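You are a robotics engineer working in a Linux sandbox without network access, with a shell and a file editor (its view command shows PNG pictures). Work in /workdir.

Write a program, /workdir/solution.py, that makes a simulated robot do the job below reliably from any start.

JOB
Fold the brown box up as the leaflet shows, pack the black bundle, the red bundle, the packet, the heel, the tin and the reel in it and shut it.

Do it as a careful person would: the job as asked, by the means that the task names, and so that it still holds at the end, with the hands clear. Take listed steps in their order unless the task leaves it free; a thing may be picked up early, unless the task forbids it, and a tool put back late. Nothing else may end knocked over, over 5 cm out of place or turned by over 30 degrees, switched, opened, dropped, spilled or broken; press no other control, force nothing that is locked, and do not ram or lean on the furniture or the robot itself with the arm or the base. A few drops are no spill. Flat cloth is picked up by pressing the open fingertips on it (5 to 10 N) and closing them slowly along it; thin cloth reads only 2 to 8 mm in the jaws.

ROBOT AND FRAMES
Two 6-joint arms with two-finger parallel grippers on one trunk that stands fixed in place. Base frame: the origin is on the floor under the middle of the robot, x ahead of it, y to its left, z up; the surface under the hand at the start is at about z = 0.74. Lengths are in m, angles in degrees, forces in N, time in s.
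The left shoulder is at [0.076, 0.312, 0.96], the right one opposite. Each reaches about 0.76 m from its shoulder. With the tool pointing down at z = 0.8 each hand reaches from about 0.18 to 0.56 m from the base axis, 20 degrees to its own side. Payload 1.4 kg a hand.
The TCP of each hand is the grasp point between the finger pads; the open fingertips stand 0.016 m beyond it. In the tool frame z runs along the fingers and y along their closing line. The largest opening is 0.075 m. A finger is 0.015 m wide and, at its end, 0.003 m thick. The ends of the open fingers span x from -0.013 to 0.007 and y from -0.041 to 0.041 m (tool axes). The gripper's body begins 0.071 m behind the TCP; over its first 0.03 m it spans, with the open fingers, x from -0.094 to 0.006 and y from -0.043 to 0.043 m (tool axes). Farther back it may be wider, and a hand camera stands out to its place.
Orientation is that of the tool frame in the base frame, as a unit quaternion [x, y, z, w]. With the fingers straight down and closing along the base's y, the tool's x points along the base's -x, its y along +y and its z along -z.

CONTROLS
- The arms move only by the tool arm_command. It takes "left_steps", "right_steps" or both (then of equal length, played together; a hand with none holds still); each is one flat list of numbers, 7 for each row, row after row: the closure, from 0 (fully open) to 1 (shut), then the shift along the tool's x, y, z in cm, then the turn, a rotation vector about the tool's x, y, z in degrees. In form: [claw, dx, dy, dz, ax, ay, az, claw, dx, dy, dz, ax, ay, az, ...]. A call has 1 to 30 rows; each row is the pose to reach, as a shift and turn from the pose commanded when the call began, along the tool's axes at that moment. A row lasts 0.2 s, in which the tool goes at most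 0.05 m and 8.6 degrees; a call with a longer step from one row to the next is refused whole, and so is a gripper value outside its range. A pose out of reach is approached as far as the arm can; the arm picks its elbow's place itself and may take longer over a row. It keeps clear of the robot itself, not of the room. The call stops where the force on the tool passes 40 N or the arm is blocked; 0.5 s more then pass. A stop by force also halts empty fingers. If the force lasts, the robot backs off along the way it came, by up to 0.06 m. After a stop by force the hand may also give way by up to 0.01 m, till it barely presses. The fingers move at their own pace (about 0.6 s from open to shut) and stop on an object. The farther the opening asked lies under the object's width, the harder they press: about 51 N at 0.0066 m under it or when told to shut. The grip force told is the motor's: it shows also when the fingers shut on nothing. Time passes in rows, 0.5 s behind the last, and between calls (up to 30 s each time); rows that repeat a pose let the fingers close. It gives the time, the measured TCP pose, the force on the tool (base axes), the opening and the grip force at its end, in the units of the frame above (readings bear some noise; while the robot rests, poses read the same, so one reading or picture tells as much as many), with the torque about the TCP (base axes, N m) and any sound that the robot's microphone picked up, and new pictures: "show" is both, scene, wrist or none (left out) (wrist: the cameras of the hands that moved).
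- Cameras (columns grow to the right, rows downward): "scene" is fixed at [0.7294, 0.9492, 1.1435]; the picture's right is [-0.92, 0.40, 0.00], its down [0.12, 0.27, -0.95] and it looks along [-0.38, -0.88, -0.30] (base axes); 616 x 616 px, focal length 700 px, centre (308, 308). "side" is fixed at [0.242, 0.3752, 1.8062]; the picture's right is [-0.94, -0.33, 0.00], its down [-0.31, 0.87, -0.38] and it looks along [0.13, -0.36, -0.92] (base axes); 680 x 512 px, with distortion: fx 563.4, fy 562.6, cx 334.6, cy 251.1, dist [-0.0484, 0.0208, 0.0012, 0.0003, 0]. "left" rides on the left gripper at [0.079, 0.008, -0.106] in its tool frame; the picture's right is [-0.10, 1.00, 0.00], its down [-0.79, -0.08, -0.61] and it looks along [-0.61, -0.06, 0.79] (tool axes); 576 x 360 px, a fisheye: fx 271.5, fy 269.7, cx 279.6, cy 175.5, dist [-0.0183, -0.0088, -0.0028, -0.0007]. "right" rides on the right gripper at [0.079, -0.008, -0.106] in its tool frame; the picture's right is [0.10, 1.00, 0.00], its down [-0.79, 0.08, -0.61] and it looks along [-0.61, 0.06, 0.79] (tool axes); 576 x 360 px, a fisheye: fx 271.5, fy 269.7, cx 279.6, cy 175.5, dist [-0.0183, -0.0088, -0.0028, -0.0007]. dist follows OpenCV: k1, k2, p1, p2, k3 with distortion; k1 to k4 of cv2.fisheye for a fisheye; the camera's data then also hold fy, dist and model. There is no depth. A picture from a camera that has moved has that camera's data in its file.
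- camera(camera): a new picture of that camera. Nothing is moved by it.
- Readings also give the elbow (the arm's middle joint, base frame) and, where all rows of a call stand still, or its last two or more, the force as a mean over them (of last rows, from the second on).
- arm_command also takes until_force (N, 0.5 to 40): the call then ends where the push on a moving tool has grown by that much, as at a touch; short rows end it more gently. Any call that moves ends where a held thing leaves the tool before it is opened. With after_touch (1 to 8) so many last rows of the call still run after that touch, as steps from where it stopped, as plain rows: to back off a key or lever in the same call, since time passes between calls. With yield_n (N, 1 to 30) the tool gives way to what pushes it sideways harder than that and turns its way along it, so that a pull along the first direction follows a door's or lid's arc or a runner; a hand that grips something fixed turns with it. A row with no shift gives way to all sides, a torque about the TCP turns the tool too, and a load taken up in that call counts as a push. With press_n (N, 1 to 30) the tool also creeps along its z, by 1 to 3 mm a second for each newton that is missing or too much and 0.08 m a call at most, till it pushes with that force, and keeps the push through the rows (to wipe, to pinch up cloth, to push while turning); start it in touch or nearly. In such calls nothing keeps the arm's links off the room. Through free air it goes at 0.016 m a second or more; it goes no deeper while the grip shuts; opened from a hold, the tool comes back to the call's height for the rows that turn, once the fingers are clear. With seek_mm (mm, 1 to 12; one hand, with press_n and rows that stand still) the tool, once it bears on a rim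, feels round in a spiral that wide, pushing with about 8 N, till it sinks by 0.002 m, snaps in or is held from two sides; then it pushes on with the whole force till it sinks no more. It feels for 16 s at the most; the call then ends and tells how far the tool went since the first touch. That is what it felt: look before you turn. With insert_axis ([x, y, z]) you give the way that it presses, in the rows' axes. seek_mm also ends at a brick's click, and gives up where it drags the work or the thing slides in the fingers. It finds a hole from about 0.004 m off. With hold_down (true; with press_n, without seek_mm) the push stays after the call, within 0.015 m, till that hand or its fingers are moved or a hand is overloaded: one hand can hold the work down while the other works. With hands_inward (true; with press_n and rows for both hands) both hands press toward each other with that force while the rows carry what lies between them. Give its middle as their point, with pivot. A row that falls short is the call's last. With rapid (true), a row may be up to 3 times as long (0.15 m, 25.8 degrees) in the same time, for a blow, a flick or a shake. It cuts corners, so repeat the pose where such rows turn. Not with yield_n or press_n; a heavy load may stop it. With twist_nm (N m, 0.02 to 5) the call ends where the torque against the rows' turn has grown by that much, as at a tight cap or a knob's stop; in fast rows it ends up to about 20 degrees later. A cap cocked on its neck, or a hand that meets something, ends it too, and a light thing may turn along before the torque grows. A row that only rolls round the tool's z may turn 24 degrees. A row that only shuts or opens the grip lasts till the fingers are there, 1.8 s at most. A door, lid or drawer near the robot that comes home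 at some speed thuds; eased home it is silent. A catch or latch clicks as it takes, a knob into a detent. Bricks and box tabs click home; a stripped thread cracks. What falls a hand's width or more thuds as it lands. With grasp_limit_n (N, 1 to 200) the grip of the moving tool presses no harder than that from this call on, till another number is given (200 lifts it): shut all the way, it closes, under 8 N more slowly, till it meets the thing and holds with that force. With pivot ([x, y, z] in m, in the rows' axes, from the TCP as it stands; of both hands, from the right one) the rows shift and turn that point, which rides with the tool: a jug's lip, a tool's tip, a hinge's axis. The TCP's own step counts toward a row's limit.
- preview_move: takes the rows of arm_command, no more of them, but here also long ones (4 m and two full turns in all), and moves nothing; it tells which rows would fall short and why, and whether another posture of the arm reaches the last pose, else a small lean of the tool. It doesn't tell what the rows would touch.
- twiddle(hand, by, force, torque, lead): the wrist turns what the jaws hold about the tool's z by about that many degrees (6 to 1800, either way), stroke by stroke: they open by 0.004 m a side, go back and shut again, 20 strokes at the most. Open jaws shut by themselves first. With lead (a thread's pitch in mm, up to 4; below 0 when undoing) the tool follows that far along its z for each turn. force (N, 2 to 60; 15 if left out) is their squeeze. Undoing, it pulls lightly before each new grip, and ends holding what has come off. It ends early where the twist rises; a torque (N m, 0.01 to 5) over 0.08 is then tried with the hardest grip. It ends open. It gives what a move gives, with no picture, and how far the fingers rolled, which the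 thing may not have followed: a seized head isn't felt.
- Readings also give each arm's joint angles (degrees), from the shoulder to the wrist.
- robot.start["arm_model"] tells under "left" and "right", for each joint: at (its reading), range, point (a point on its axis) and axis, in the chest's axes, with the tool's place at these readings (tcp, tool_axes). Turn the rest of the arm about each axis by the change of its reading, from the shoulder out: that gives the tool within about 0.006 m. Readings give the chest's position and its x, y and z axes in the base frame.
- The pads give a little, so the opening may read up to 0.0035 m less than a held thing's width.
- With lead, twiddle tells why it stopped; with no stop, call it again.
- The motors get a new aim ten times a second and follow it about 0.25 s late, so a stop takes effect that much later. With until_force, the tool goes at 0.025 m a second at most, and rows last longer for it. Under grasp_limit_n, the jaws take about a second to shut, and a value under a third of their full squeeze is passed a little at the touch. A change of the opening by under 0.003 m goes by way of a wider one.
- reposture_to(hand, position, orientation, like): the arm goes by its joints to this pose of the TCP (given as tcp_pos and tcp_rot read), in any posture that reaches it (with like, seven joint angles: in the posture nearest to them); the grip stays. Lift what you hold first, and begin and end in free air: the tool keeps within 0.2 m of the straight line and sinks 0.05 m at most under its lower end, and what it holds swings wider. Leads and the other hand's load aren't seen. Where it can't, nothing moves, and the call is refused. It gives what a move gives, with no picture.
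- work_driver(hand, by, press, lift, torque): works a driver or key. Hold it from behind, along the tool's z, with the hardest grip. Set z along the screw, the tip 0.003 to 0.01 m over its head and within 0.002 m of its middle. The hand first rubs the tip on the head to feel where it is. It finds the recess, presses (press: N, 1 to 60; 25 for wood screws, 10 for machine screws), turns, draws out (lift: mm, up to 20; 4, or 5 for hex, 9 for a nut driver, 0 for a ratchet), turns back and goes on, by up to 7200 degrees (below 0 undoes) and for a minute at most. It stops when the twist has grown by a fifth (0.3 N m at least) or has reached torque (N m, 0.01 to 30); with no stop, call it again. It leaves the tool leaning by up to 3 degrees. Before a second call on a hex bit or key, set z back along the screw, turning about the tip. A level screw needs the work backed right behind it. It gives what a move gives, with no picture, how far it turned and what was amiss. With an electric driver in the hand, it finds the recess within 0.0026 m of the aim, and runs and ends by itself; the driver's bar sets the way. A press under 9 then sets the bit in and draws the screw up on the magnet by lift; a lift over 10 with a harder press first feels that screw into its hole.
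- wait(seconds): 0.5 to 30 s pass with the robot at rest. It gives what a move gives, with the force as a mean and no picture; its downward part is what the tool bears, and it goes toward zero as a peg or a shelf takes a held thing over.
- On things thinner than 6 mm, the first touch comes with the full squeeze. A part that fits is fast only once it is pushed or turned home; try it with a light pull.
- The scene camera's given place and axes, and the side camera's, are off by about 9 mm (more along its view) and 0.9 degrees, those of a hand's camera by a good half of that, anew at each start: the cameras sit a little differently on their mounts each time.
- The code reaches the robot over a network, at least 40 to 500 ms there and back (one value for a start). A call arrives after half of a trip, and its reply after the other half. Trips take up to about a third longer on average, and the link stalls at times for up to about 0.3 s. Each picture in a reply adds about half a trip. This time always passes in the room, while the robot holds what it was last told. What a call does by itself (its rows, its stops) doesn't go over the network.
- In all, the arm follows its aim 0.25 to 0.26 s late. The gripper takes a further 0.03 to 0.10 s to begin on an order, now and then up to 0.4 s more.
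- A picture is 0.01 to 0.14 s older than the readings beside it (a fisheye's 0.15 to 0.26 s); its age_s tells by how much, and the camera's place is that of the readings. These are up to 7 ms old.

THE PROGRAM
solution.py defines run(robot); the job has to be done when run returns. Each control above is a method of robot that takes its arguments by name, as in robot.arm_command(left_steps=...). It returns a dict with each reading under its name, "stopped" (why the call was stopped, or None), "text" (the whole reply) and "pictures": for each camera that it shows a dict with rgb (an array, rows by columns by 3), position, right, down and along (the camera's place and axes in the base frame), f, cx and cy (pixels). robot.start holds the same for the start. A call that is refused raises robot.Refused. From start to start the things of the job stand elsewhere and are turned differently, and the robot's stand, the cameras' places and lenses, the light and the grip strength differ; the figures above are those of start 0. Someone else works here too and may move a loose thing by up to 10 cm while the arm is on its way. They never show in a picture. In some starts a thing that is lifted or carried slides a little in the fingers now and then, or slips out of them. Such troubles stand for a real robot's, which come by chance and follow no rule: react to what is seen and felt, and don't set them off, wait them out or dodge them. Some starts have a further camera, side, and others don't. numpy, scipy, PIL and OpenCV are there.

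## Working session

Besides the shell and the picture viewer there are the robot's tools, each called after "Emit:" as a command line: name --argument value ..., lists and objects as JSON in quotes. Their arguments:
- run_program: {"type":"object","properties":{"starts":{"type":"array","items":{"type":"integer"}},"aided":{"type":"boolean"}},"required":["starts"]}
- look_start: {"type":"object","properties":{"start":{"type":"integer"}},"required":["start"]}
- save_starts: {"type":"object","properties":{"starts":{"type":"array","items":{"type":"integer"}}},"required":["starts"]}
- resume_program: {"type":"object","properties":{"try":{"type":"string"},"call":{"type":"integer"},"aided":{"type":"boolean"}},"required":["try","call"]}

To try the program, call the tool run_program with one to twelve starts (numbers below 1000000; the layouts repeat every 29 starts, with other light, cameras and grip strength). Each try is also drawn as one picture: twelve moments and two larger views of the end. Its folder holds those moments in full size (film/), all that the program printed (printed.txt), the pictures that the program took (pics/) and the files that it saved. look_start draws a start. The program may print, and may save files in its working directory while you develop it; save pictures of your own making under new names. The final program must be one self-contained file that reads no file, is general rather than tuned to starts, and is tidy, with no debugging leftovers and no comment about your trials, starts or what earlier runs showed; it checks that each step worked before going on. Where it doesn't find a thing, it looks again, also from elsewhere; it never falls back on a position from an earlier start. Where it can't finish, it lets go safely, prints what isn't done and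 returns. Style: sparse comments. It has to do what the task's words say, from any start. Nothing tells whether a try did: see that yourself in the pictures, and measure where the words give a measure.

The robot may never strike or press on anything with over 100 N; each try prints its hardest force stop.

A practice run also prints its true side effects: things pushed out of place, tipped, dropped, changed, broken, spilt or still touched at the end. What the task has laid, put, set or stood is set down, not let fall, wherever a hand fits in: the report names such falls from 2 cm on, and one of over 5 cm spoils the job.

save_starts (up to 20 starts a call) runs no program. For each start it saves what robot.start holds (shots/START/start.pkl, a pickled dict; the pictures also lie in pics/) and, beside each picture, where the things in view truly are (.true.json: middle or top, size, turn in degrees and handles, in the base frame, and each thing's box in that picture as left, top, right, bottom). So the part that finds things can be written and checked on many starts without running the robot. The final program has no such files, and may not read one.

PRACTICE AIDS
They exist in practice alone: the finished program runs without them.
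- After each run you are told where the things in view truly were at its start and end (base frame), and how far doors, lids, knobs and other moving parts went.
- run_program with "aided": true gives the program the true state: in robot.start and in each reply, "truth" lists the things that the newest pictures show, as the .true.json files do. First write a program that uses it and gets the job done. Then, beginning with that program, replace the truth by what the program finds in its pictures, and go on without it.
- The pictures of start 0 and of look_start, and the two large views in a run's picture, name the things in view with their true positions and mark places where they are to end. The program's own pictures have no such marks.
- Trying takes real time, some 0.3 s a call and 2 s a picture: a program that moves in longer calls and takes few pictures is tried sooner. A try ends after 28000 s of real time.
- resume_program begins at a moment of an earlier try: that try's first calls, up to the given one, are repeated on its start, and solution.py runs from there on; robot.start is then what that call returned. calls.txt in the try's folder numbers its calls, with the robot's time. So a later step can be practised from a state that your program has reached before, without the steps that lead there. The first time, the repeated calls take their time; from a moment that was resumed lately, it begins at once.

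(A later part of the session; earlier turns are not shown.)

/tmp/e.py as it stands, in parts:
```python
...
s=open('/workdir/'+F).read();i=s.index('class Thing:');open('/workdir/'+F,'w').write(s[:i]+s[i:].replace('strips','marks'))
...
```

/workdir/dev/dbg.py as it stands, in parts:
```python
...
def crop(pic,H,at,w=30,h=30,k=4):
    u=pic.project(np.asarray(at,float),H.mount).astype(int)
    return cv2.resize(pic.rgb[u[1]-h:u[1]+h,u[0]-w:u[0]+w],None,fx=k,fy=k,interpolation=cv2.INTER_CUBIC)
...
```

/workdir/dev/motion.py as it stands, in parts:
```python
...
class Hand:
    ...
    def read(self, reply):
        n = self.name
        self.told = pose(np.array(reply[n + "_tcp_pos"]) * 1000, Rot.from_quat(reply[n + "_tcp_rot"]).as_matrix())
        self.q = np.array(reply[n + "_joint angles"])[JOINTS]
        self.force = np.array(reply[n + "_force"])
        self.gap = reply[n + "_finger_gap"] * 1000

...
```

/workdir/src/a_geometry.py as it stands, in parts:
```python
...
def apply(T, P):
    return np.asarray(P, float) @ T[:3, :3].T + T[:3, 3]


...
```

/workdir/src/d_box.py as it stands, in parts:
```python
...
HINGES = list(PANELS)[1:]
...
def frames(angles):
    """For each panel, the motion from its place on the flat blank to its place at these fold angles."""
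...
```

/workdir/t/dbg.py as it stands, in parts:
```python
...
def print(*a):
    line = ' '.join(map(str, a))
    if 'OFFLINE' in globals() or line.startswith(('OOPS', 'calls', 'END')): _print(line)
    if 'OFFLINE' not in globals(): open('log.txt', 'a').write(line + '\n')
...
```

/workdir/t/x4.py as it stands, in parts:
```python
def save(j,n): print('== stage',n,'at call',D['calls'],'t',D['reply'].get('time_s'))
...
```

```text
truly, at the end (base frame, m): brown box middle [0.401, 0.0, 0.741], turned -67.0 degrees; black bundle middle [0.394, 0.027, 0.753], turned 111.0 degrees; brown box inside top [0.403, 0.001, 0.743], turned -67.0 degrees; red bundle middle [0.416, -0.013, 0.753], turned -66.0 degrees; packet middle [0.356, 0.055, 0.754], turned -158.0 degrees; heel middle [0.401, -0.075, 0.754], turned -158.0 degrees; tin middle [0.458, -0.051, 0.753], turned 93.0 degrees; reel middle [0.408, 0.08, 0.758], turned 100.0 degrees; brown box left lid wing middle [0.366, 0.096, 0.77], turned to 89.9 degrees (shut 90.0, open 0.0); brown box left side middle [0.36, 0.099, 0.766], turned to 89.6 degrees (shut 90.0, open 0.0); brown box right front ear middle [0.361, -0.1, 0.766], turned to 89.6 degrees (shut 90.0, open 0.0); brown box left back ear middle [0.44, 0.103, 0.766], turned to 89.6 degrees (shut 90.0, open 0.0); brown box wall top middle [0.331, -0.029, 0.791], turned to 79.1 degrees (shut 90.0, open 0.0); brown box left front ear middle [0.301, 0.042, 0.766], turned to 89.6 degrees (shut 90.0, open 0.0); brown box right side middle [0.442, -0.098, 0.766], turned to 89.5 degrees (shut 90.0, open 0.0); brown box right lid wing middle [0.444, -0.092, 0.77], turned to 90.9 degrees (shut 90.0, open 0.0)
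truly, parts that move: brown box left front ear turns from 90 (shut) to 0 (open) degrees: -0 at the start, -58.7 to 148.8 on the way, 89.6 at the end; brown box left side turns from 90 (shut) to 0 (open) degrees: 0 at the start, 0 to 154.6 on the way, 89.6 at the end; brown box right front ear turns from 90 (shut) to 0 (open) degrees: -0 at the start, -12.8 to 149.5 on the way, 89.6 at the end; brown box right side turns from 90 (shut) to 0 (open) degrees: 0 at the start, 0 to 140.7 on the way, 89.5 at the end; brown box front wall turns from 90 (shut) to 0 (open) degrees: -0 at the start, -0 to 90.6 on the way, 89.5 at the end; brown box wall top turns from 90 (shut) to 0 (open) degrees: -0 at the start, -0 to 97.5 on the way, 79.1 at the end; brown box inner wall turns from 90 (shut) to 0 (open) degrees: -0 at the start, -0 to 110.1 on the way, 100 at the end; brown box left back ear turns from 90 (shut) to 0 (open) degrees: 0 at the start, -58.6 to 166.4 on the way, 89.6 at the end
The box is folded, packed and shut.

start 47546: the program ran to its end; ended at 1295 s after 646 calls; force stops 1, the hardest at 40 N; side effects: none; picture: runs/104_start47546/film.png
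truly, at the start (base frame, m): brown box middle [0.429, 0.04, 0.741], turned -71.0 degrees; black bundle middle [0.402, 0.248, 0.75], turned -75.0 degrees; brown box inside top [0.431, 0.041, 0.743], turned -71.0 degrees; red bundle middle [0.337, -0.251, 0.75], turned -146.0 degrees; packet middle [0.665, 0.266, 0.751], turned 84.0 degrees; heel middle [0.657, -0.288, 0.751], turned -134.0 degrees; tin middle [0.532, -0.221, 0.75], turned -89.0 degrees; reel middle [0.27, 0.283, 0.755], turned 126.0 degrees; yellow duster middle [0.373, -0.577, 0.74]; brown box right front ear middle [0.374, -0.118, 0.741], turned to -0.0 degrees (shut 90.0, open 0.0); grey heel lift middle [0.642, 0.73, 0.744], turned -94.0 degrees; brown box left back ear middle [0.483, 0.198, 0.741], turned to 0.0 degrees (shut 90.0, open 0.0); brown box left side middle [0.386, 0.164, 0.741], turned to 0.0 degrees (shut 90.0, open 0.0)
truly, at the end (base frame, m): brown box middle [0.394, 0.01, 0.741], turned -64.0 degrees; black bundle middle [0.395, 0.042, 0.753], turned -68.0 degrees; brown box inside top [0.395, 0.01, 0.743], turned -64.0 degrees; red bundle middle [0.405, -0.005, 0.753], turned -65.0 degrees; packet middle [0.345, 0.063, 0.754], turned 26.0 degrees; heel middle [0.398, -0.067, 0.754], turned 25.0 degrees; tin middle [0.459, -0.041, 0.753], turned -1.0 degrees; reel middle [0.394, 0.09, 0.758], turned 80.0 degrees; brown box right front ear middle [0.359, -0.093, 0.766], turned to 89.6 degrees (shut 90.0, open 0.0); brown box left side middle [0.347, 0.106, 0.766], turned to 89.8 degrees (shut 90.0, open 0.0); brown box left lid wing middle [0.354, 0.103, 0.768], turned to 91.5 degrees (shut 90.0, open 0.0); brown box right side middle [0.44, -0.086, 0.766], turned to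 89.8 degrees (shut 90.0, open 0.0); brown box right lid wing middle [0.442, -0.08, 0.768], turned to 89.8 degrees (shut 90.0, open 0.0); brown box left back ear middle [0.427, 0.114, 0.766], turned to 91.4 degrees (shut 90.0, open 0.0); brown box wall top middle [0.325, -0.023, 0.791], turned to 80.3 degrees (shut 90.0, open 0.0); brown box front wall middle [0.322, -0.025, 0.766], turned to 89.5 degrees (shut 90.0, open 0.0)
truly, parts that move: brown box right front ear turns from 90 (shut) to 0 (open) degrees: -0 at the start, -8.6 to 148.1 on the way, 89.6 at the end; brown box left back ear turns from 90 (shut) to 0 (open) degrees: 0 at the start, -26.9 to 168.4 on the way, 91.4 at the end; brown box left side turns from 90 (shut) to 0 (open) degrees: 0 at the start, 0 to 145.8 on the way, 89.8 at the end; brown box left front ear turns from 90 (shut) to 0 (open) degrees: -0 at the start, -26.9 to 149.4 on the way, 89.6 at the end; brown box inner wall turns from 90 (shut) to 0 (open) degrees: -0 at the start, -0 to 111 on the way, 98.7 at the end; brown box right side turns from 90 (shut) to 0 (open) degrees: 0 at the start, 0 to 138.7 on the way, 89.8 at the end; brown box wall top turns from 90 (shut) to 0 (open) degrees: -0 at the start, -0 to 98 on the way, 80.3 at the end; brown box front wall turns from 90 (shut) to 0 (open) degrees: -0 at the start, -0 to 90.6 on the way, 89.5 at the end
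The box is folded, packed and shut.

start 48620: the program ran to its end; ended at 1283 s after 636 calls; force stops 1, the hardest at 40 N; side effects: none; picture: runs/104_start48620/film.png
truly, at the start (base frame, m): brown box middle [0.378, 0.051, 0.741], turned -115.0 degrees; black bundle middle [0.308, 0.275, 0.75], turned 93.0 degrees; brown box inside top [0.38, 0.05, 0.743], turned -115.0 degrees; red bundle middle [0.253, -0.228, 0.75], turned 2.0 degrees; packet middle [0.546, 0.288, 0.751], turned -146.0 degrees; heel middle [0.356, -0.232, 0.751], turned 143.0 degrees; tin middle [0.466, -0.216, 0.75], turned 68.0 degrees; reel middle [0.622, 0.232, 0.755], turned -2.0 degrees; brown box left front ear middle [0.339, 0.214, 0.741], turned to -0.0 degrees (shut 90.0, open 0.0); brown box left side middle [0.434, 0.169, 0.741], turned to 0.0 degrees (shut 90.0, open 0.0); brown box front wall middle [0.284, 0.095, 0.741], turned to -0.0 degrees (shut 90.0, open 0.0); brown box wall top middle [0.259, 0.107, 0.741], turned to -0.0 degrees (shut 90.0, open 0.0); brown box inner wall middle [0.234, 0.118, 0.741], turned to -0.0 degrees (shut 90.0, open 0.0); brown box right front ear middle [0.228, -0.023, 0.741], turned to -0.0 degrees (shut 90.0, open 0.0); brown box right side middle [0.322, -0.068, 0.741], turned to 0.0 degrees (shut 90.0, open 0.0); brown box left back ear middle [0.527, 0.125, 0.741], turned to 0.0 degrees (shut 90.0, open 0.0)
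truly, at the end (base frame, m): brown box middle [0.382, 0.0, 0.741], turned -66.0 degrees; black bundle middle [0.375, 0.03, 0.753], turned 113.0 degrees; red bundle middle [0.394, -0.011, 0.753], turned -66.0 degrees; packet middle [0.331, 0.053, 0.754], turned -157.0 degrees; heel middle [0.381, -0.078, 0.754], turned -155.0 degrees; tin middle [0.436, -0.05, 0.753], turned 162.0 degrees; reel middle [0.387, 0.074, 0.758], turned -47.0 degrees; brown box left lid wing middle [0.345, 0.095, 0.77], turned to 90.2 degrees (shut 90.0, open 0.0); brown box left side middle [0.339, 0.097, 0.766], turned to 89.5 degrees (shut 90.0, open 0.0); brown box right front ear middle [0.344, -0.102, 0.766], turned to 89.6 degrees (shut 90.0, open 0.0); brown box left back ear middle [0.419, 0.103, 0.766], turned to 90.4 degrees (shut 90.0, open 0.0); brown box right side middle [0.426, -0.098, 0.766], turned to 89.4 degrees (shut 90.0, open 0.0); brown box right lid wing middle [0.427, -0.092, 0.77], turned to 90.7 degrees (shut 90.0, open 0.0); brown box wall top middle [0.313, -0.031, 0.791], turned to 80.0 degrees (shut 90.0, open 0.0); brown box left front ear middle [0.281, 0.04, 0.766], turned to 89.6 degrees (shut 90.0, open 0.0); brown box front wall middle [0.31, -0.033, 0.766], turned to 89.5 degrees (shut 90.0, open 0.0)
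truly, parts that move: brown box left front ear turns from 90 (shut) to 0 (open) degrees: -0 at the start, -68.4 to 152.1 on the way, 89.6 at the end; brown box left side turns from 90 (shut) to 0 (open) degrees: 0 at the start, 0 to 157.7 on the way, 89.5 at the end; brown box front wall turns from 90 (shut) to 0 (open) degrees: -0 at the start, -0 to 90.6 on the way, 89.5 at the end; brown box wall top turns from 90 (shut) to 0 (open) degrees: -0 at the start, -0 to 97.7 on the way, 80 at the end; brown box inner wall turns from 90 (shut) to 0 (open) degrees: -0 at the start, -0 to 109.6 on the way, 99.1 at the end; brown box right front ear turns from 90 (shut) to 0 (open) degrees: -0 at the start, -19.2 to 147.5 on the way, 89.6 at the end; brown box right side turns from 90 (shut) to 0 (open) degrees: 0 at the start, 0 to 143 on the way, 89.4 at the end; brown box left back ear turns from 90 (shut) to 0 (open) degrees: 0 at the start, -68.4 to 168.4 on the way, 90.4 at the end
The box is folded, packed and shut.

start 49695: the program ran to its end; ended at 1247 s after 643 calls; force stops 1, the hardest at 40 N; side effects: none; picture: runs/104_start49695/film.png
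truly, at the start (base frame, m): brown box middle [0.401, 0.035, 0.741], turned -90.0 degrees; black bundle middle [0.337, 0.253, 0.75], turned -79.0 degrees; brown box inside top [0.402, 0.035, 0.743], turned -90.0 degrees; red bundle middle [0.407, -0.203, 0.75], turned -132.0 degrees; packet middle [0.611, 0.238, 0.751], turned 54.0 degrees; heel middle [0.647, -0.169, 0.751], turned -62.0 degrees; tin middle [0.517, -0.188, 0.75], turned -142.0 degrees; reel middle [0.312, 0.315, 0.755], turned 93.0 degrees; brown box left side middle [0.401, 0.166, 0.741], turned to 0.0 degrees (shut 90.0, open 0.0); brown box left front ear middle [0.296, 0.166, 0.741], turned to -0.0 degrees (shut 90.0, open 0.0); brown box left back ear middle [0.504, 0.166, 0.741], turned to 0.0 degrees (shut 90.0, open 0.0); yellow duster middle [0.373, -0.577, 0.74]; brown box front wall middle [0.297, 0.035, 0.741], turned to -0.0 degrees (shut 90.0, open 0.0); brown box left lid wing middle [0.606, 0.156, 0.741], turned to 0.0 degrees (shut 90.0, open 0.0); brown box wall top middle [0.269, 0.035, 0.741], turned to -0.0 degrees (shut 90.0, open 0.0); brown box back wall middle [0.504, 0.035, 0.741], turned to -0.0 degrees (shut 90.0, open 0.0)
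truly, at the end (base frame, m): brown box middle [0.415, 0.006, 0.741], turned -65.0 degrees; black bundle middle [0.408, 0.035, 0.753], turned -63.0 degrees; brown box inside top [0.416, 0.007, 0.743], turned -65.0 degrees; red bundle middle [0.426, -0.009, 0.753], turned -66.0 degrees; packet middle [0.363, 0.058, 0.754], turned 26.0 degrees; heel middle [0.419, -0.074, 0.754], turned 25.0 degrees; tin middle [0.478, -0.047, 0.753], turned -47.0 degrees; reel middle [0.416, 0.085, 0.758], turned 49.0 degrees; brown box left lid wing middle [0.375, 0.1, 0.773], turned to 90.4 degrees (shut 90.0, open 0.0); brown box left side middle [0.37, 0.103, 0.766], turned to 89.5 degrees (shut 90.0, open 0.0); brown box right front ear middle [0.379, -0.096, 0.766], turned to 89.6 degrees (shut 90.0, open 0.0); brown box left back ear middle [0.45, 0.109, 0.766], turned to 91.5 degrees (shut 90.0, open 0.0); brown box left front ear middle [0.313, 0.044, 0.766], turned to 89.6 degrees (shut 90.0, open 0.0); brown box right lid wing middle [0.461, -0.085, 0.773], turned to 90.3 degrees (shut 90.0, open 0.0); brown box wall top middle [0.346, -0.026, 0.791], turned to 79.4 degrees (shut 90.0, open 0.0); brown box right side middle [0.46, -0.091, 0.766], turned to 89.5 degrees (shut 90.0, open 0.0)
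truly, parts that move: brown box left side turns from 90 (shut) to 0 (open) degrees: 0 at the start, 0 to 152.2 on the way, 89.5 at the end; brown box left front ear turns from 90 (shut) to 0 (open) degrees: -0 at the start, -50.1 to 150.3 on the way, 89.6 at the end; brown box left back ear turns from 90 (shut) to 0 (open) degrees: 0 at the start, -50 to 172 on the way, 91.5 at the end; brown box front wall turns from 90 (shut) to 0 (open) degrees: -0 at the start, -0.2 to 90.7 on the way, 89.5 at the end; brown box left lid wing turns from 90 (shut) to 0 (open) degrees: 0 at the start, 0 to 158 on the way, 90.4 at the end; brown box wall top turns from 90 (shut) to 0 (open) degrees: -0 at the start, -0 to 98.4 on the way, 79.4 at the end; brown box back wall turns from 90 (shut) to 0 (open) degrees: -0 at the start, -1.1 to 90.6 on the way, 90.3 at the end; brown box right front ear turns from 90 (shut) to 0 (open) degrees: -0 at the start, -9 to 148 on the way, 89.6 at the end
The box is folded, packed and shut.

start 50763: the program ran to its end; ended at 1529 s after 635 calls; force stops 0; side effects: none; picture: runs/104_start50763/film.png
truly, at the start (base frame, m): brown box middle [0.316, 0.055, 0.741], turned -98.0 degrees; black bundle middle [0.276, 0.274, 0.75], turned -156.0 degrees; brown box inside top [0.318, 0.054, 0.743], turned -98.0 degrees; red bundle middle [0.614, -0.211, 0.75], turned 37.0 degrees; packet middle [0.55, 0.284, 0.751], turned 4.0 degrees; heel middle [0.494, -0.164, 0.751], turned -13.0 degrees; tin middle [0.34, -0.16, 0.75], turned 156.0 degrees; reel middle [0.508, 0.22, 0.755], turned -61.0 degrees; yellow duster middle [0.273, -0.576, 0.74]; grey heel lift middle [0.542, 0.73, 0.744], turned -94.0 degrees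; orange heel lift middle [0.541, 0.815, 0.744], turned -83.0 degrees; brown box left front ear middle [0.231, 0.2, 0.741], turned to -0.0 degrees (shut 90.0, open 0.0); pink sock middle [0.54, -0.682, 0.743]; brown box right side middle [0.297, -0.075, 0.741], turned to 0.0 degrees (shut 90.0, open 0.0); cream heel lift middle [0.621, 0.73, 0.744], turned -92.0 degrees; brown box left side middle [0.335, 0.184, 0.741], turned to 0.0 degrees (shut 90.0, open 0.0)
truly, at the end (base frame, m): brown box middle [0.39, 0.003, 0.741], turned -65.0 degrees; black bundle middle [0.388, 0.026, 0.753], turned -64.0 degrees; brown box inside top [0.392, 0.003, 0.743], turned -65.0 degrees; red bundle middle [0.404, -0.012, 0.753], turned 113.0 degrees; packet middle [0.348, 0.057, 0.754], turned 24.0 degrees; heel middle [0.394, -0.067, 0.754], turned 25.0 degrees; tin middle [0.454, -0.049, 0.753], turned -59.0 degrees; reel middle [0.393, 0.082, 0.758], turned -109.0 degrees; brown box right front ear middle [0.354, -0.099, 0.766], turned to 89.6 degrees (shut 90.0, open 0.0); brown box left lid wing middle [0.352, 0.098, 0.768], turned to 89.4 degrees (shut 90.0, open 0.0); brown box left side middle [0.346, 0.1, 0.766], turned to 89.7 degrees (shut 90.0, open 0.0); brown box right side middle [0.435, -0.094, 0.766], turned to 89.7 degrees (shut 90.0, open 0.0); brown box right lid wing middle [0.437, -0.088, 0.768], turned to 90.0 degrees (shut 90.0, open 0.0); brown box left back ear middle [0.426, 0.106, 0.766], turned to 89.7 degrees (shut 90.0, open 0.0); brown box wall top middle [0.321, -0.029, 0.791], turned to 79.5 degrees (shut 90.0, open 0.0); brown box front wall middle [0.318, -0.03, 0.766], turned to 89.5 degrees (shut 90.0, open 0.0)
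truly, parts that move: brown box left front ear turns from 90 (shut) to 0 (open) degrees: -0 at the start, -60.8 to 153.7 on the way, 89.6 at the end; brown box right side turns from 90 (shut) to 0 (open) degrees: 0 at the start, 0 to 141.3 on the way, 89.7 at the end; brown box left side turns from 90 (shut) to 0 (open) degrees: 0 at the start, 0 to 155.3 on the way, 89.7 at the end; brown box left back ear turns from 90 (shut) to 0 (open) degrees: 0 at the start, -60.8 to 171 on the way, 89.7 at the end; brown box right back ear turns from 90 (shut) to 0 (open) degrees: 0 at the start, -14.1 to 163.5 on the way, 90.2 at the end; brown box front wall turns from 90 (shut) to 0 (open) degrees: -0 at the start, -0.1 to 90.6 on the way, 89.5 at the end; brown box wall top turns from 90 (shut) to 0 (open) degrees: -0 at the start, -0 to 98.3 on the way, 79.5 at the end; brown box right front ear turns from 90 (shut) to 0 (open) degrees: -0 at the start, -14.1 to 144.4 on the way, 89.6 at the end
The box is folded, packed and shut.

start 51825: the program ran to its end; ended at 1291 s after 618 calls; force stops 2, the hardest at 40 N; side effects: none; picture: runs/104_start51825/film.png
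truly, at the start (base frame, m): brown box middle [0.409, 0.034, 0.741], turned -59.0 degrees; black bundle middle [0.325, 0.266, 0.75], turned -65.0 degrees; brown box inside top [0.41, 0.035, 0.743], turned -59.0 degrees; red bundle middle [0.308, -0.223, 0.75], turned -178.0 degrees; packet middle [0.697, 0.255, 0.751], turned -81.0 degrees; heel middle [0.626, -0.196, 0.751], turned 1.0 degrees; tin middle [0.503, -0.239, 0.75], turned -160.0 degrees; reel middle [0.445, 0.284, 0.755], turned 174.0 degrees; brown box left side middle [0.342, 0.147, 0.741], turned to 0.0 degrees (shut 90.0, open 0.0); brown box left back ear middle [0.431, 0.2, 0.741], turned to 0.0 degrees (shut 90.0, open 0.0); brown box left front ear middle [0.252, 0.094, 0.741], turned to -0.0 degrees (shut 90.0, open 0.0); brown box left lid wing middle [0.524, 0.243, 0.741], turned to 0.0 degrees (shut 90.0, open 0.0); brown box back wall middle [0.498, 0.087, 0.741], turned to -0.0 degrees (shut 90.0, open 0.0); brown box front wall middle [0.32, -0.018, 0.741], turned to -0.0 degrees (shut 90.0, open 0.0); yellow duster middle [0.373, -0.577, 0.74]; brown box wall top middle [0.296, -0.033, 0.741], turned to -0.0 degrees (shut 90.0, open 0.0)
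truly, at the end (base frame, m): brown box middle [0.395, -0.004, 0.741], turned -69.0 degrees; black bundle middle [0.389, 0.028, 0.753], turned -66.0 degrees; brown box inside top [0.396, -0.003, 0.743], turned -69.0 degrees; red bundle middle [0.404, -0.015, 0.753], turned 111.0 degrees; packet middle [0.35, 0.055, 0.754], turned 22.0 degrees; heel middle [0.393, -0.077, 0.754], turned 20.0 degrees; tin middle [0.453, -0.044, 0.753], turned -65.0 degrees; reel middle [0.403, 0.073, 0.758], turned 75.0 degrees; brown box left lid wing middle [0.362, 0.093, 0.77], turned to 90.5 degrees (shut 90.0, open 0.0); brown box left side middle [0.356, 0.096, 0.766], turned to 89.5 degrees (shut 90.0, open 0.0); brown box right front ear middle [0.352, -0.103, 0.766], turned to 89.6 degrees (shut 90.0, open 0.0); brown box right side middle [0.434, -0.103, 0.766], turned to 89.5 degrees (shut 90.0, open 0.0); brown box left back ear middle [0.437, 0.098, 0.766], turned to 89.7 degrees (shut 90.0, open 0.0); brown box right lid wing middle [0.436, -0.097, 0.77], turned to 90.4 degrees (shut 90.0, open 0.0); brown box wall top middle [0.324, -0.031, 0.791], turned to 80.4 degrees (shut 90.0, open 0.0); brown box left front ear middle [0.296, 0.041, 0.766], turned to 89.6 degrees (shut 90.0, open 0.0)
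truly, parts that move: brown box left side turns from 90 (shut) to 0 (open) degrees: 0 at the start, 0 to 147.8 on the way, 89.5 at the end; brown box left back ear turns from 90 (shut) to 0 (open) degrees: 0 at the start, -32.7 to 170.3 on the way, 89.7 at the end; brown box left front ear turns from 90 (shut) to 0 (open) degrees: -0 at the start, -32.7 to 150 on the way, 89.6 at the end; brown box left lid wing turns from 90 (shut) to 0 (open) degrees: 0 at the start, 0 to 158.9 on the way, 90.5 at the end; brown box back wall turns from 90 (shut) to 0 (open) degrees: -0 at the start, -0.8 to 90.6 on the way, 87.3 at the end; brown box front wall turns from 90 (shut) to 0 (open) degrees: -0 at the start, -0 to 90.7 on the way, 89.5 at the end; brown box wall top turns from 90 (shut) to 0 (open) degrees: -0 at the start, -0 to 97.7 on the way, 80.4 at the end; brown box right front ear turns from 90 (shut) to 0 (open) degrees: -0 at the start, -12.1 to 147.2 on the way, 89.6 at the end
The box is folded, packed and shut.
```

```bash
cd /workdir; ls runs/104_start49695/ runs/104_start49695/film; ls runs/104_start49695/pics | grep png | tail -12; tail -30 runs/104_start49695/calls.txt | cut -c1-160; cat t/g.sh
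```

```text
runs/104_start49695/:
calls.txt
film
film.png
pics
printed.txt
solution.py

runs/104_start49695/film:
00_0s.png
01_36s.png
02_78s.png
03_119s.png
04_172s.png
05_289s.png
06_405s.png
07_621s.png
08_745s.png
09_872s.png
10_1077s.png
11_1247s.png
661_left.png
662_right.png
664_left.png
665_right.png
667_left.png
668_right.png
675_left.png
676_right.png
688_left.png
689_right.png
702_left.png
703_right.png
614 1173.6 s arm_command
615 1174.6 s arm_command
616 1174.9 s camera
617 1175.1 s camera
618 1176.3 s arm_command
619 1177.3 s arm_command
620 1178.5 s arm_command
621 1179.6 s arm_command
622 1180.7 s arm_command
623 1181.7 s arm_command
624 1182.7 s arm_command
625 1183.9 s arm_command
626 1184.9 s arm_command
627 1186.5 s arm_command
628 1187.5 s arm_command
629 1187.9 s camera
630 1188.0 s camera
631 1189.8 s arm_command
632 1191.0 s arm_command
633 1192.0 s arm_command
634 1193.0 s arm_command
635 1194.2 s arm_command
636 1195.3 s arm_command
637 1199.1 s arm_command
638 1219.7 s wait
639 1222.1 s arm_command
640 1242.7 s wait
641 1246.3 s arm_command
642 1246.7 s camera
643 1246.9 s camera
g () 
{ 
    grep -E "^#($2) " runs/$1/replies.txt | python3 -c "
import sys,re
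for l in sys.stdin:
    g=lambda k:(re.search(k+r': ([^|]*)',l) or [0,''])[1].strip()
    h='$3'
    print(l.split()[0],g('time_s'),g(h+'_tcp_pos'),g(h+'_force'),'gap',g(h+'_finger_gap'),g(h+'_grasp_force'),(re.search('(stopped[^|]{0,170}|heard[^|]*)',l) or [''])[0])
"
}
```

View /workdir/runs/104_start49695/film.png

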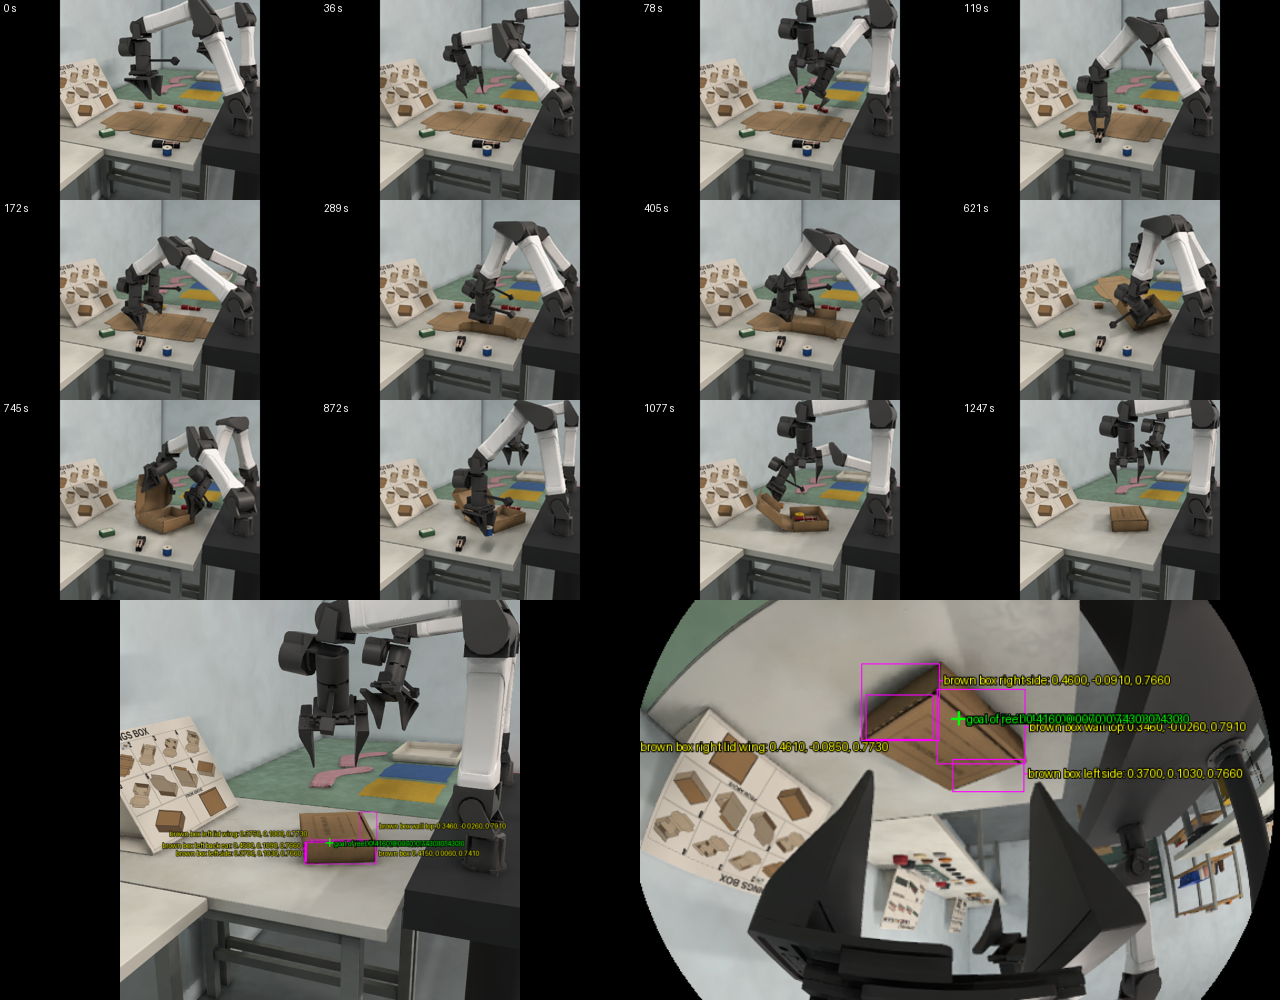

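```bash
cd /workdir && cat > t/ends.py <<'EOF'
import sys,glob,numpy as np,cv2
from PIL import Image,ImageDraw
out=[]
for d in sorted(glob.glob(f'/workdir/runs/{sys.argv[1]}_*')):
    im=Image.open(sorted(glob.glob(d+'/film/*.png'))[-1]).convert('RGB');a=np.array(im).astype(float)+3
    m=np.uint8((np.log(a[...,0]/a[...,1])>.12)&(np.log(a[...,2]/a[...,1])<-.2)&(np.log(a[...,2]/a[...,1])>-.6)&(a[...,1]>40))
    m=cv2.morphologyEx(m,cv2.MORPH_CLOSE,np.ones((5,5)));n,l,s,c=cv2.connectedComponentsWithStats(m);k=1+s[1:,4].argmax();x,y=c[k].astype(int)
    t=im.crop((x-80,y-55,x+80,y+55)).resize((400,275),Image.LANCZOS);ImageDraw.Draw(t).text((4,4),d.split('start')[-1],fill='red');out.append(t)
S=Image.new('RGB',(1600,275*((len(out)+3)//4)))
for i,t in enumerate(out): S.paste(t,(i%4*400,i//4*275))
S.save('/tmp/ends.png')
EOF
python3 t/ends.py 104
```

```text
(no output)
```

View /tmp/ends.png

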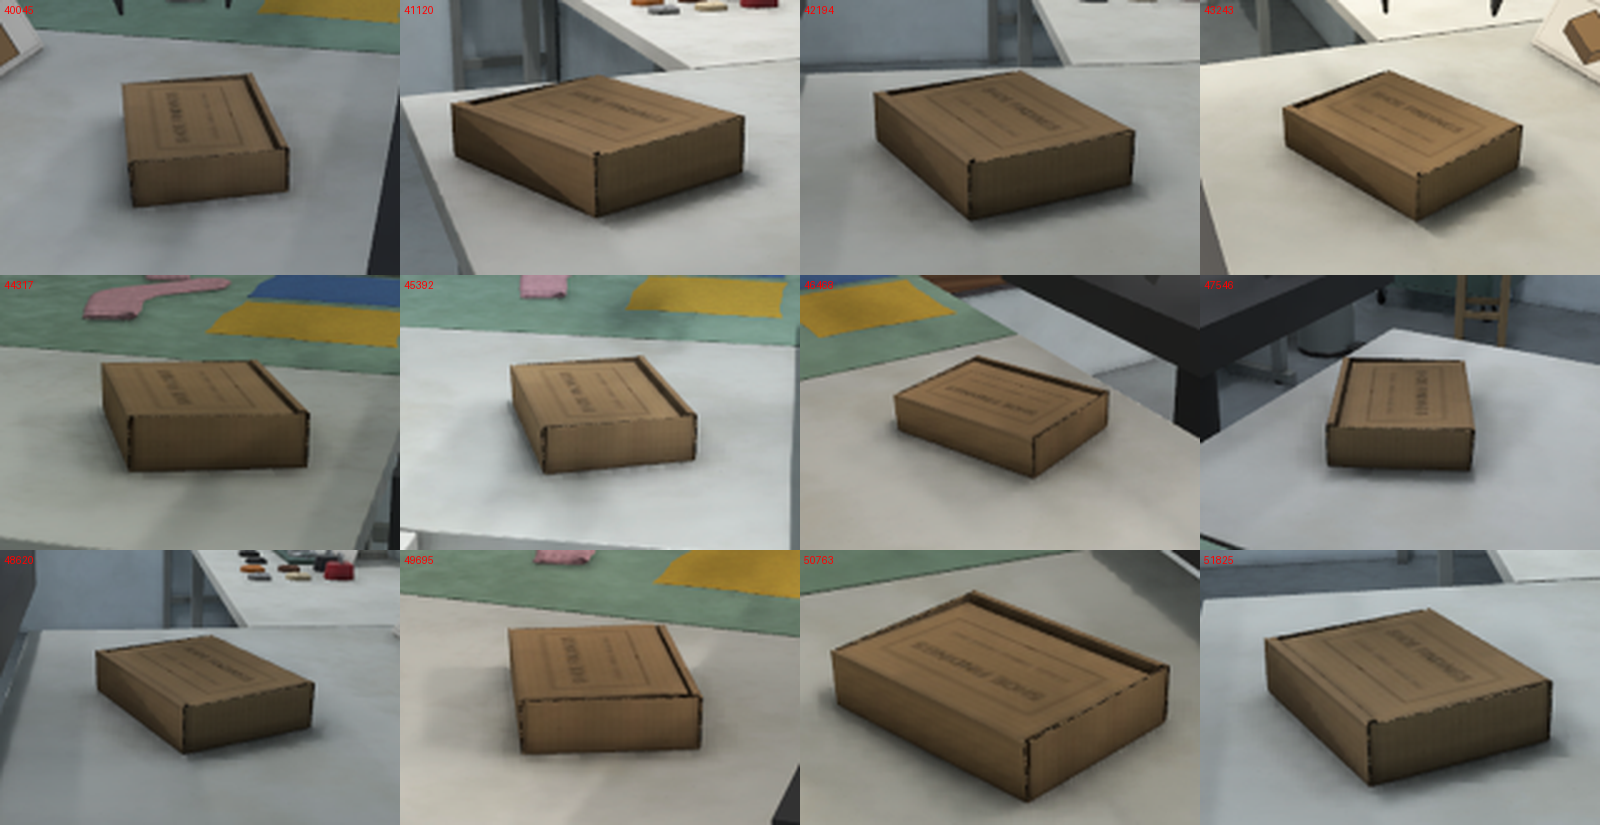

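```bash
cd /workdir && cat src/d_box.py | head -60; python3 - <<'EOF'
exec(open('/workdir/t/off.py').read())
for b,l in ((90,90),(90.3,88),(90.3,87),(90.3,86),(87.3,90),(87.3,92.7),(87.3,94),(87.3,95)):
    F=frames(dict.fromkeys(HINGES,90.)|dict(back=b,lid=l))
    print(b,l,apply(F['left wing'],[205,121,1]).round(1)+[0,0,740],apply(F['lid'],[277,0,0]).round(1))
EOF
ls runs/104_start45392/pics | grep png | tail -100 | tr '\n' ' '; grep -h "END ok" runs/103_*/printed.txt runs/100_*/printed.txt | head -20
```

```text
# ---- the box as hinged panels: parent, a point of the crease, its axis, outline on the flat blank

def mirrored(half):
    return half + [(x, -y) for x, y in half[::-1]]


PANELS = {
    "bottom": (None, None, None, mirrored([(-79, 106.5), (79, 106.5)])),
    "front": ("bottom", (-79, 0), Y, mirrored([(-128.2, 107), (-79, 107)])),
    "top": ("front", (-128.2, 0), Y, mirrored([(-134.8, 103), (-128.2, 103)])),
    "inner": ("top", (-134.8, 0), Y, mirrored([(-181.4, 100.4), (-134.8, 103)])),
    "back": ("bottom", (79, 0), -Y, mirrored([(79, 106.5), (128.3, 106.5)])),
    "lid": ("back", (128.3, 0), -Y, mirrored([(128.3, 102.1), (277, 102.1)])),
    "flap": ("lid", (277, 0), -Y, mirrored([(277, 97.8), (318.7, 85.3)])),
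}
for _hand, _s in SIDE.items():
    for _part, _parent, _at, _axis, _outline in (
            ("side", "bottom", (0, 106.5), _s * X, [(-76, 106.5), (-76, 155.7), (76, 155.7), (76, 106.5)]),
            ("front ear", _hand + " side", (-75.7, 0), Y,
             [(-134.7, 109.3), (-134.7, 144), (-114, 153.7), (-76, 153.7), (-76, 109.3)]),
            ("back ear", _hand + " side", (75.7, 0), -Y,
             [(76, 109.7), (76, 153.8), (112, 153.8), (131.9, 144), (131.9, 109.7)]),
            ("wing", "lid", (0, 102.1), _s * X,
             [(134, 102.1), (142, 117), (158, 131.4), (181, 143.5), (255.5, 143.5), (270, 102.1)])):
        PANELS[f"{_hand} {_part}"] = (_parent, (_at[0], _s * _at[1]), _axis, [(x, _s * y) for x, y in _outline][::_s])
HINGES = list(PANELS)[1:]
MID = 1.5                                               # half the card's thickness


def frames(angles):
    """For each panel, the motion from its place on the flat blank to its place at these fold angles."""
    out = {"bottom": np.eye(4)}
    for name in HINGES:
        parent, at, axis, _ = PANELS[name]
        out[name] = out[parent] @ about(np.array([*at, MID]), axis, angles.get(name, 0.0))
    return out


def depth_in(outline, P):
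    """How far points lie inside a convex, clockwise outline."""
    O = np.array(outline, float)
    E = unit(np.roll(O, -1, 0) - O)
    return (E[:, 1] * (P[..., None, 0] - O[:, 0]) - E[:, 0] * (P[..., None, 1] - O[:, 1])).min(-1)


def finger_points():
    """The skin of the shut fingers in the tool frame."""
    out = []
    for z in np.arange(15.0, -60, -1.5):
        flare = np.interp(-z, [-15, -9.5, 2, 22, 43, 55, 60], [-3, -8, -17, -30, -50, -75, -94])
        half = np.interp(-z, [-15, -12, 0, 12, 20, 50, 70], [2.7, 3.1, 5.3, 7.4, 10.5, 23, 25])
        out += [(x, s * half * np.interp(x, [-94, 7], [0.5, 1]), z) for x in np.linspace(7, flare, 8) for s in (1, -1)]
    return np.array(out)


FINGERS = finger_points()
90 90 [  2.3 102.6 771.9] [-69.7   0.   52.3]
90.3 88 [  1.5 102.6 774.2] [-69.8   0.   56.7]
90.3 87 [  1.2 102.6 775.5] [-69.7   0.   59.3]
90.3 86 [  1.  102.6 776.9] [-69.6   0.   61.9]
87.3 90 [  3.8 102.6 775.5] [-67.1   0.   59.2]
87.3 92.7 [  4.6 102.6 771.8] [-67.4   0.   52.2]
87.3 94 [  5.1 102.6 770.1] [-67.4   0.   48.9]
87.3 95 [  5.4 102.6 768.8] [-67.3   0.   46.3]
403_right.png 429_left.png 430_right.png 443_left.png 444_right.png 446_left.png 447_right.png 450_left.png 451_right.png 454_left.png 455_right.png 473_left.png 474_right.png 476_left.png 477_right.png 479_left.png 480_right.png 483_left.png 484_right.png 500_left.png 501_right.png 503_left.png 504_right.png 506_left.png 507_right.png 510_left.png 511_right.png 525_left.png 526_right.png 528_left.png 529_right.png 531_left.png 532_right.png 538_left.png 539_right.png 541_left.png 551_left.png 552_right.png 556_left.png 557_right.png 558_left.png 560_left.png 562_left.png 571_left.png 572_right.png 576_left.png 577_right.png 578_left.png 581_left.png 589_left.png 591_left.png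 600_left.png 601_right.png 605_left.png 606_right.png 607_left.png 611_left.png 612_right.png 614_left.png 615_right.png 621_left.png 622_right.png 624_right.png 633_left.png 634_right.png 639_left.png 640_right.png 641_right.png 643_right.png 646_right.png 655_left.png 656_right.png 660_left.png 661_right.png 662_right.png 664_right.png 672_right.png 682_left.png 683_right.png 687_left.png 688_right.png 689_right.png 691_left.png 692_right.png 693_left.png 694_right.png 697_left.png 698_right.png 718_left.png 719_right.png 722_left.png 723_right.png 725_left.png 726_right.png 733_left.png 734_right.png 746_left.png 747_right.png 760_left.png 761_right.png END ok back=nan lid=nan flap=nan
END ok back=nan lid=nan flap=nan
END ok back=nan lid=nan flap=nan
END ok back=nan lid=nan flap=nan
END ok back=nan lid=nan flap=nan
END ok back=nan lid=nan flap=86
END ok back=nan lid=nan flap=nan
END ok back=nan lid=nan flap=nan
END ok back=nan lid=nan flap=nan
```

```bash
cd /workdir && python3 - <<'EOF'
from PIL import Image,ImageDraw
d='/workdir/runs/104_start45392/pics/'
N=['578_left','607_left','687_left','689_right']
S=Image.new('RGB',(1152,720))
for i,n in enumerate(N):
    t=Image.open(d+n+'.png').convert('RGB');ImageDraw.Draw(t).text((4,4),n,fill='red');S.paste(t,(i%2*576,i//2*360))
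S.save('/tmp/a.png')
EOF
```

```text
(no output)
```

View /tmp/a.png

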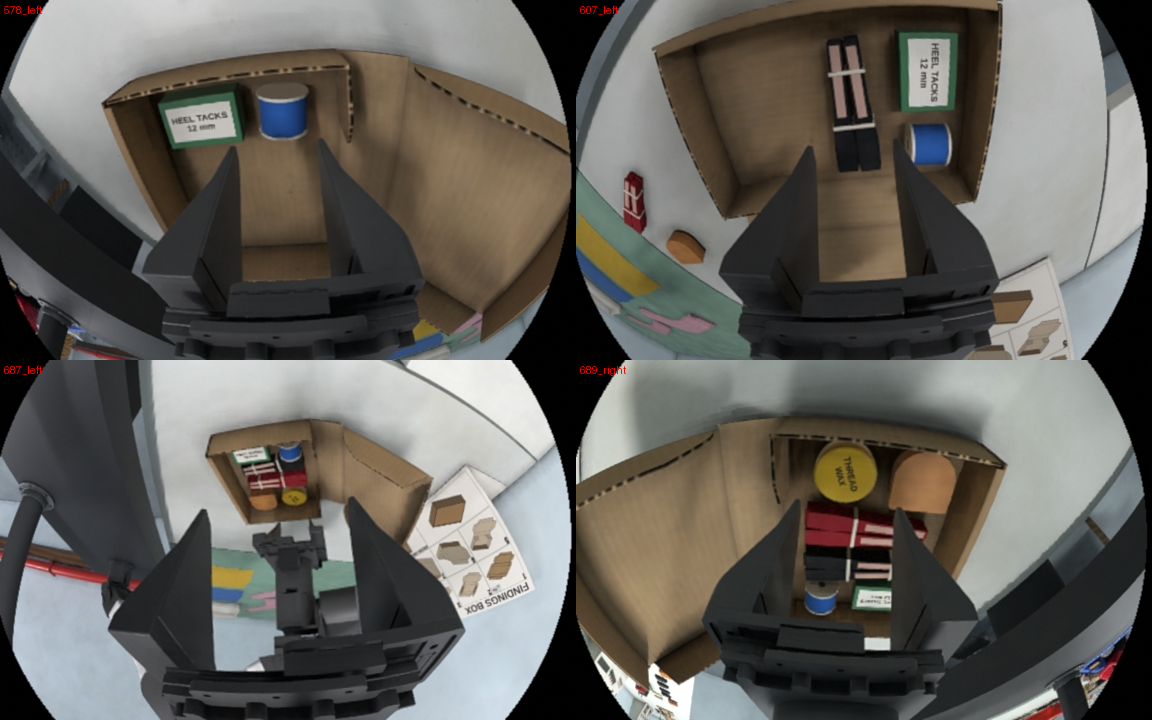

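```bash
cd /workdir && python3 - <<'EOF'
from PIL import Image,ImageDraw
import glob
d='/workdir/runs/104_start45392/'
F=sorted(glob.glob(d+'pics/*_left.png'),key=lambda f:int(f.split('/')[-1].split('_')[0]))
print([f.split('/')[-1].split('_')[0] for f in F[20:62]])
sel=F[23:38]+[f for f in F if f.endswith(('556_left.png','558_left.png','560_left.png','562_left.png','571_left.png'))]
S=Image.new('RGB',(1600,800))
for i,f in enumerate(sel[:20]):
    t=Image.open(f).convert('RGB').resize((320,200),Image.LANCZOS);ImageDraw.Draw(t).text((4,4),f.split('/')[-1],fill='red');S.paste(t,(i%5*320,i//5*200))
S.save('/tmp/a.png')
EOF
```

```text
['089', '094', '096', '106', '109', '119', '133', '148', '152', '161', '169', '172', '176', '179', '181', '183', '186', '191', '194', '196', '210', '213', '215', '228', '231', '233', '245', '247', '259', '262', '278', '282', '286', '303', '306', '319', '322', '328', '338', '351', '354', '360']
```

View /tmp/a.png

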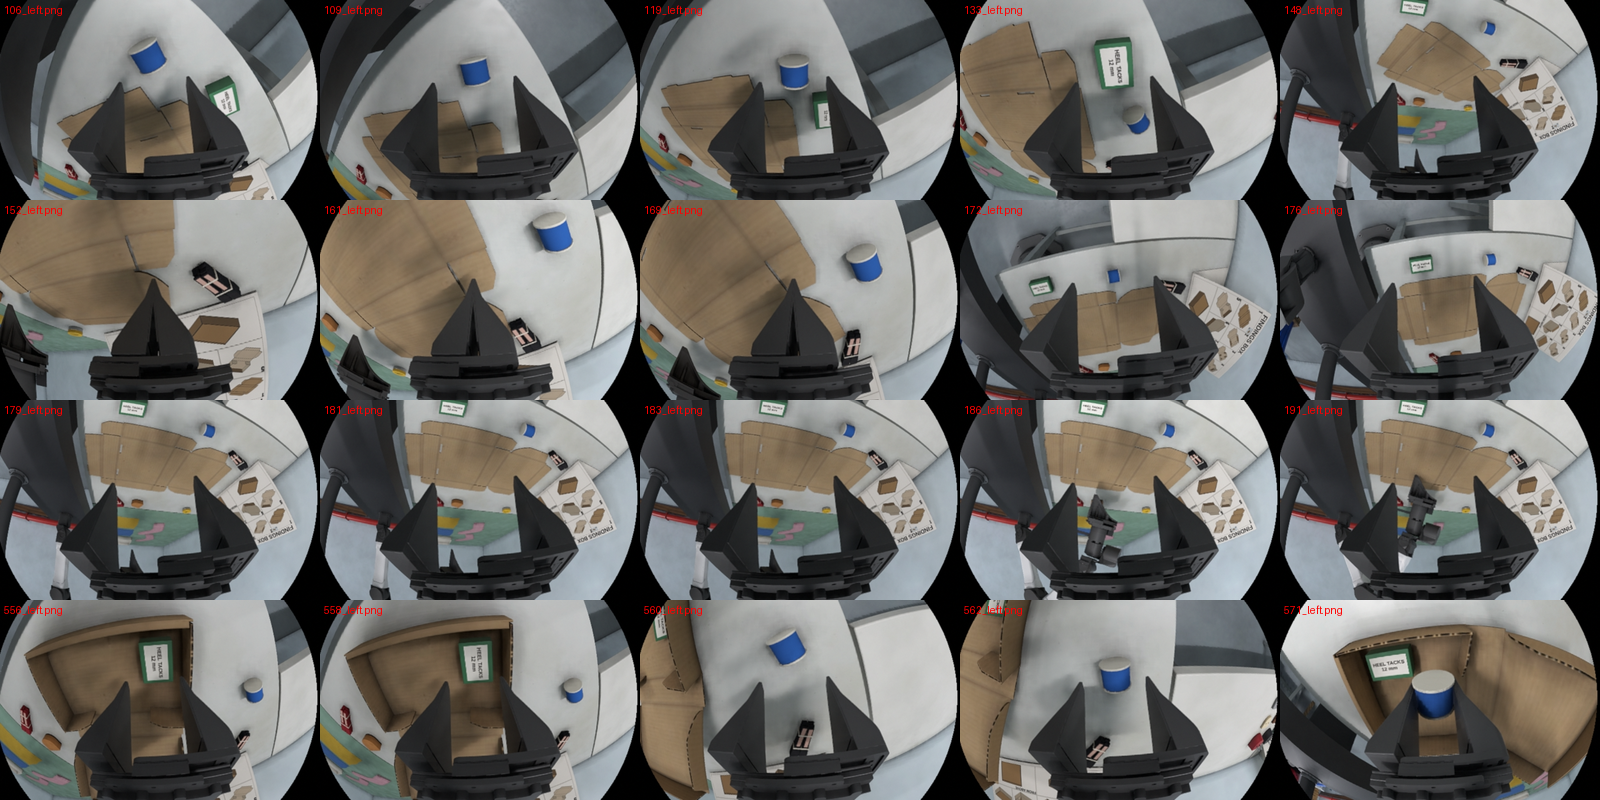

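```bash
cd /workdir && python3 - <<'EOF'
from PIL import Image,ImageDraw
import glob
d='/workdir/runs/104_start45392/'
F=sorted(glob.glob(d+'pics/*_left.png'),key=lambda f:int(f.split('/')[-1].split('_')[0]))
sel=[F[i] for i in (1,4,14,15,16,17,18,19,20,21,22,23)]
S=Image.new('RGB',(1600,1150))
for i,f in enumerate(sel):
    t=Image.open(f).convert('RGB').resize((400,250),Image.LANCZOS);ImageDraw.Draw(t).text((4,4),f.split('/')[-1],fill='red');S.paste(t,(i%4*400,i//4*250))
for i,f in enumerate(sorted(glob.glob(d+'film/*.png'))[:4]):
    t=Image.open(f).convert('RGB').resize((400,400),Image.LANCZOS);ImageDraw.Draw(t).text((4,4),f.split('/')[-1],fill='red');S.paste(t,(i*400,750))
S.save('/tmp/a.png')
EOF
sed -n 76,100p runs/104_start45392/calls.txt | tr '\n' ';'; ls runs/104_start45392/pics | grep png | sed -n 38,56p | tr '\n' ' '
```

```text
76 103.1 s camera;77 104.4 s arm_command;78 104.8 s camera;79 106.5 s arm_command;80 109.7 s arm_command;81 110.5 s arm_command;82 111.9 s arm_command;83 113.3 s arm_command;84 115.5 s arm_command;85 118.1 s arm_command;86 118.4 s camera;87 121.7 s arm_command;88 122.0 s camera;89 123.2 s arm_command;90 126.5 s arm_command;91 130.2 s arm_command;92 132.6 s arm_command;93 134.6 s arm_command;94 136.8 s arm_command;95 139.7 s arm_command;96 140.1 s camera;97 141.6 s arm_command;98 143.8 s arm_command;99 147.0 s arm_command;100 148.2 s arm_command;078_right.png 080_right.png 082_right.png 085_right.png 088_right.png 089_left.png 091_right.png 094_left.png 096_left.png 106_left.png 109_left.png 119_left.png 133_left.png 148_left.png 149_right.png 152_left.png 153_right.png 161_left.png 162_right.png 
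```

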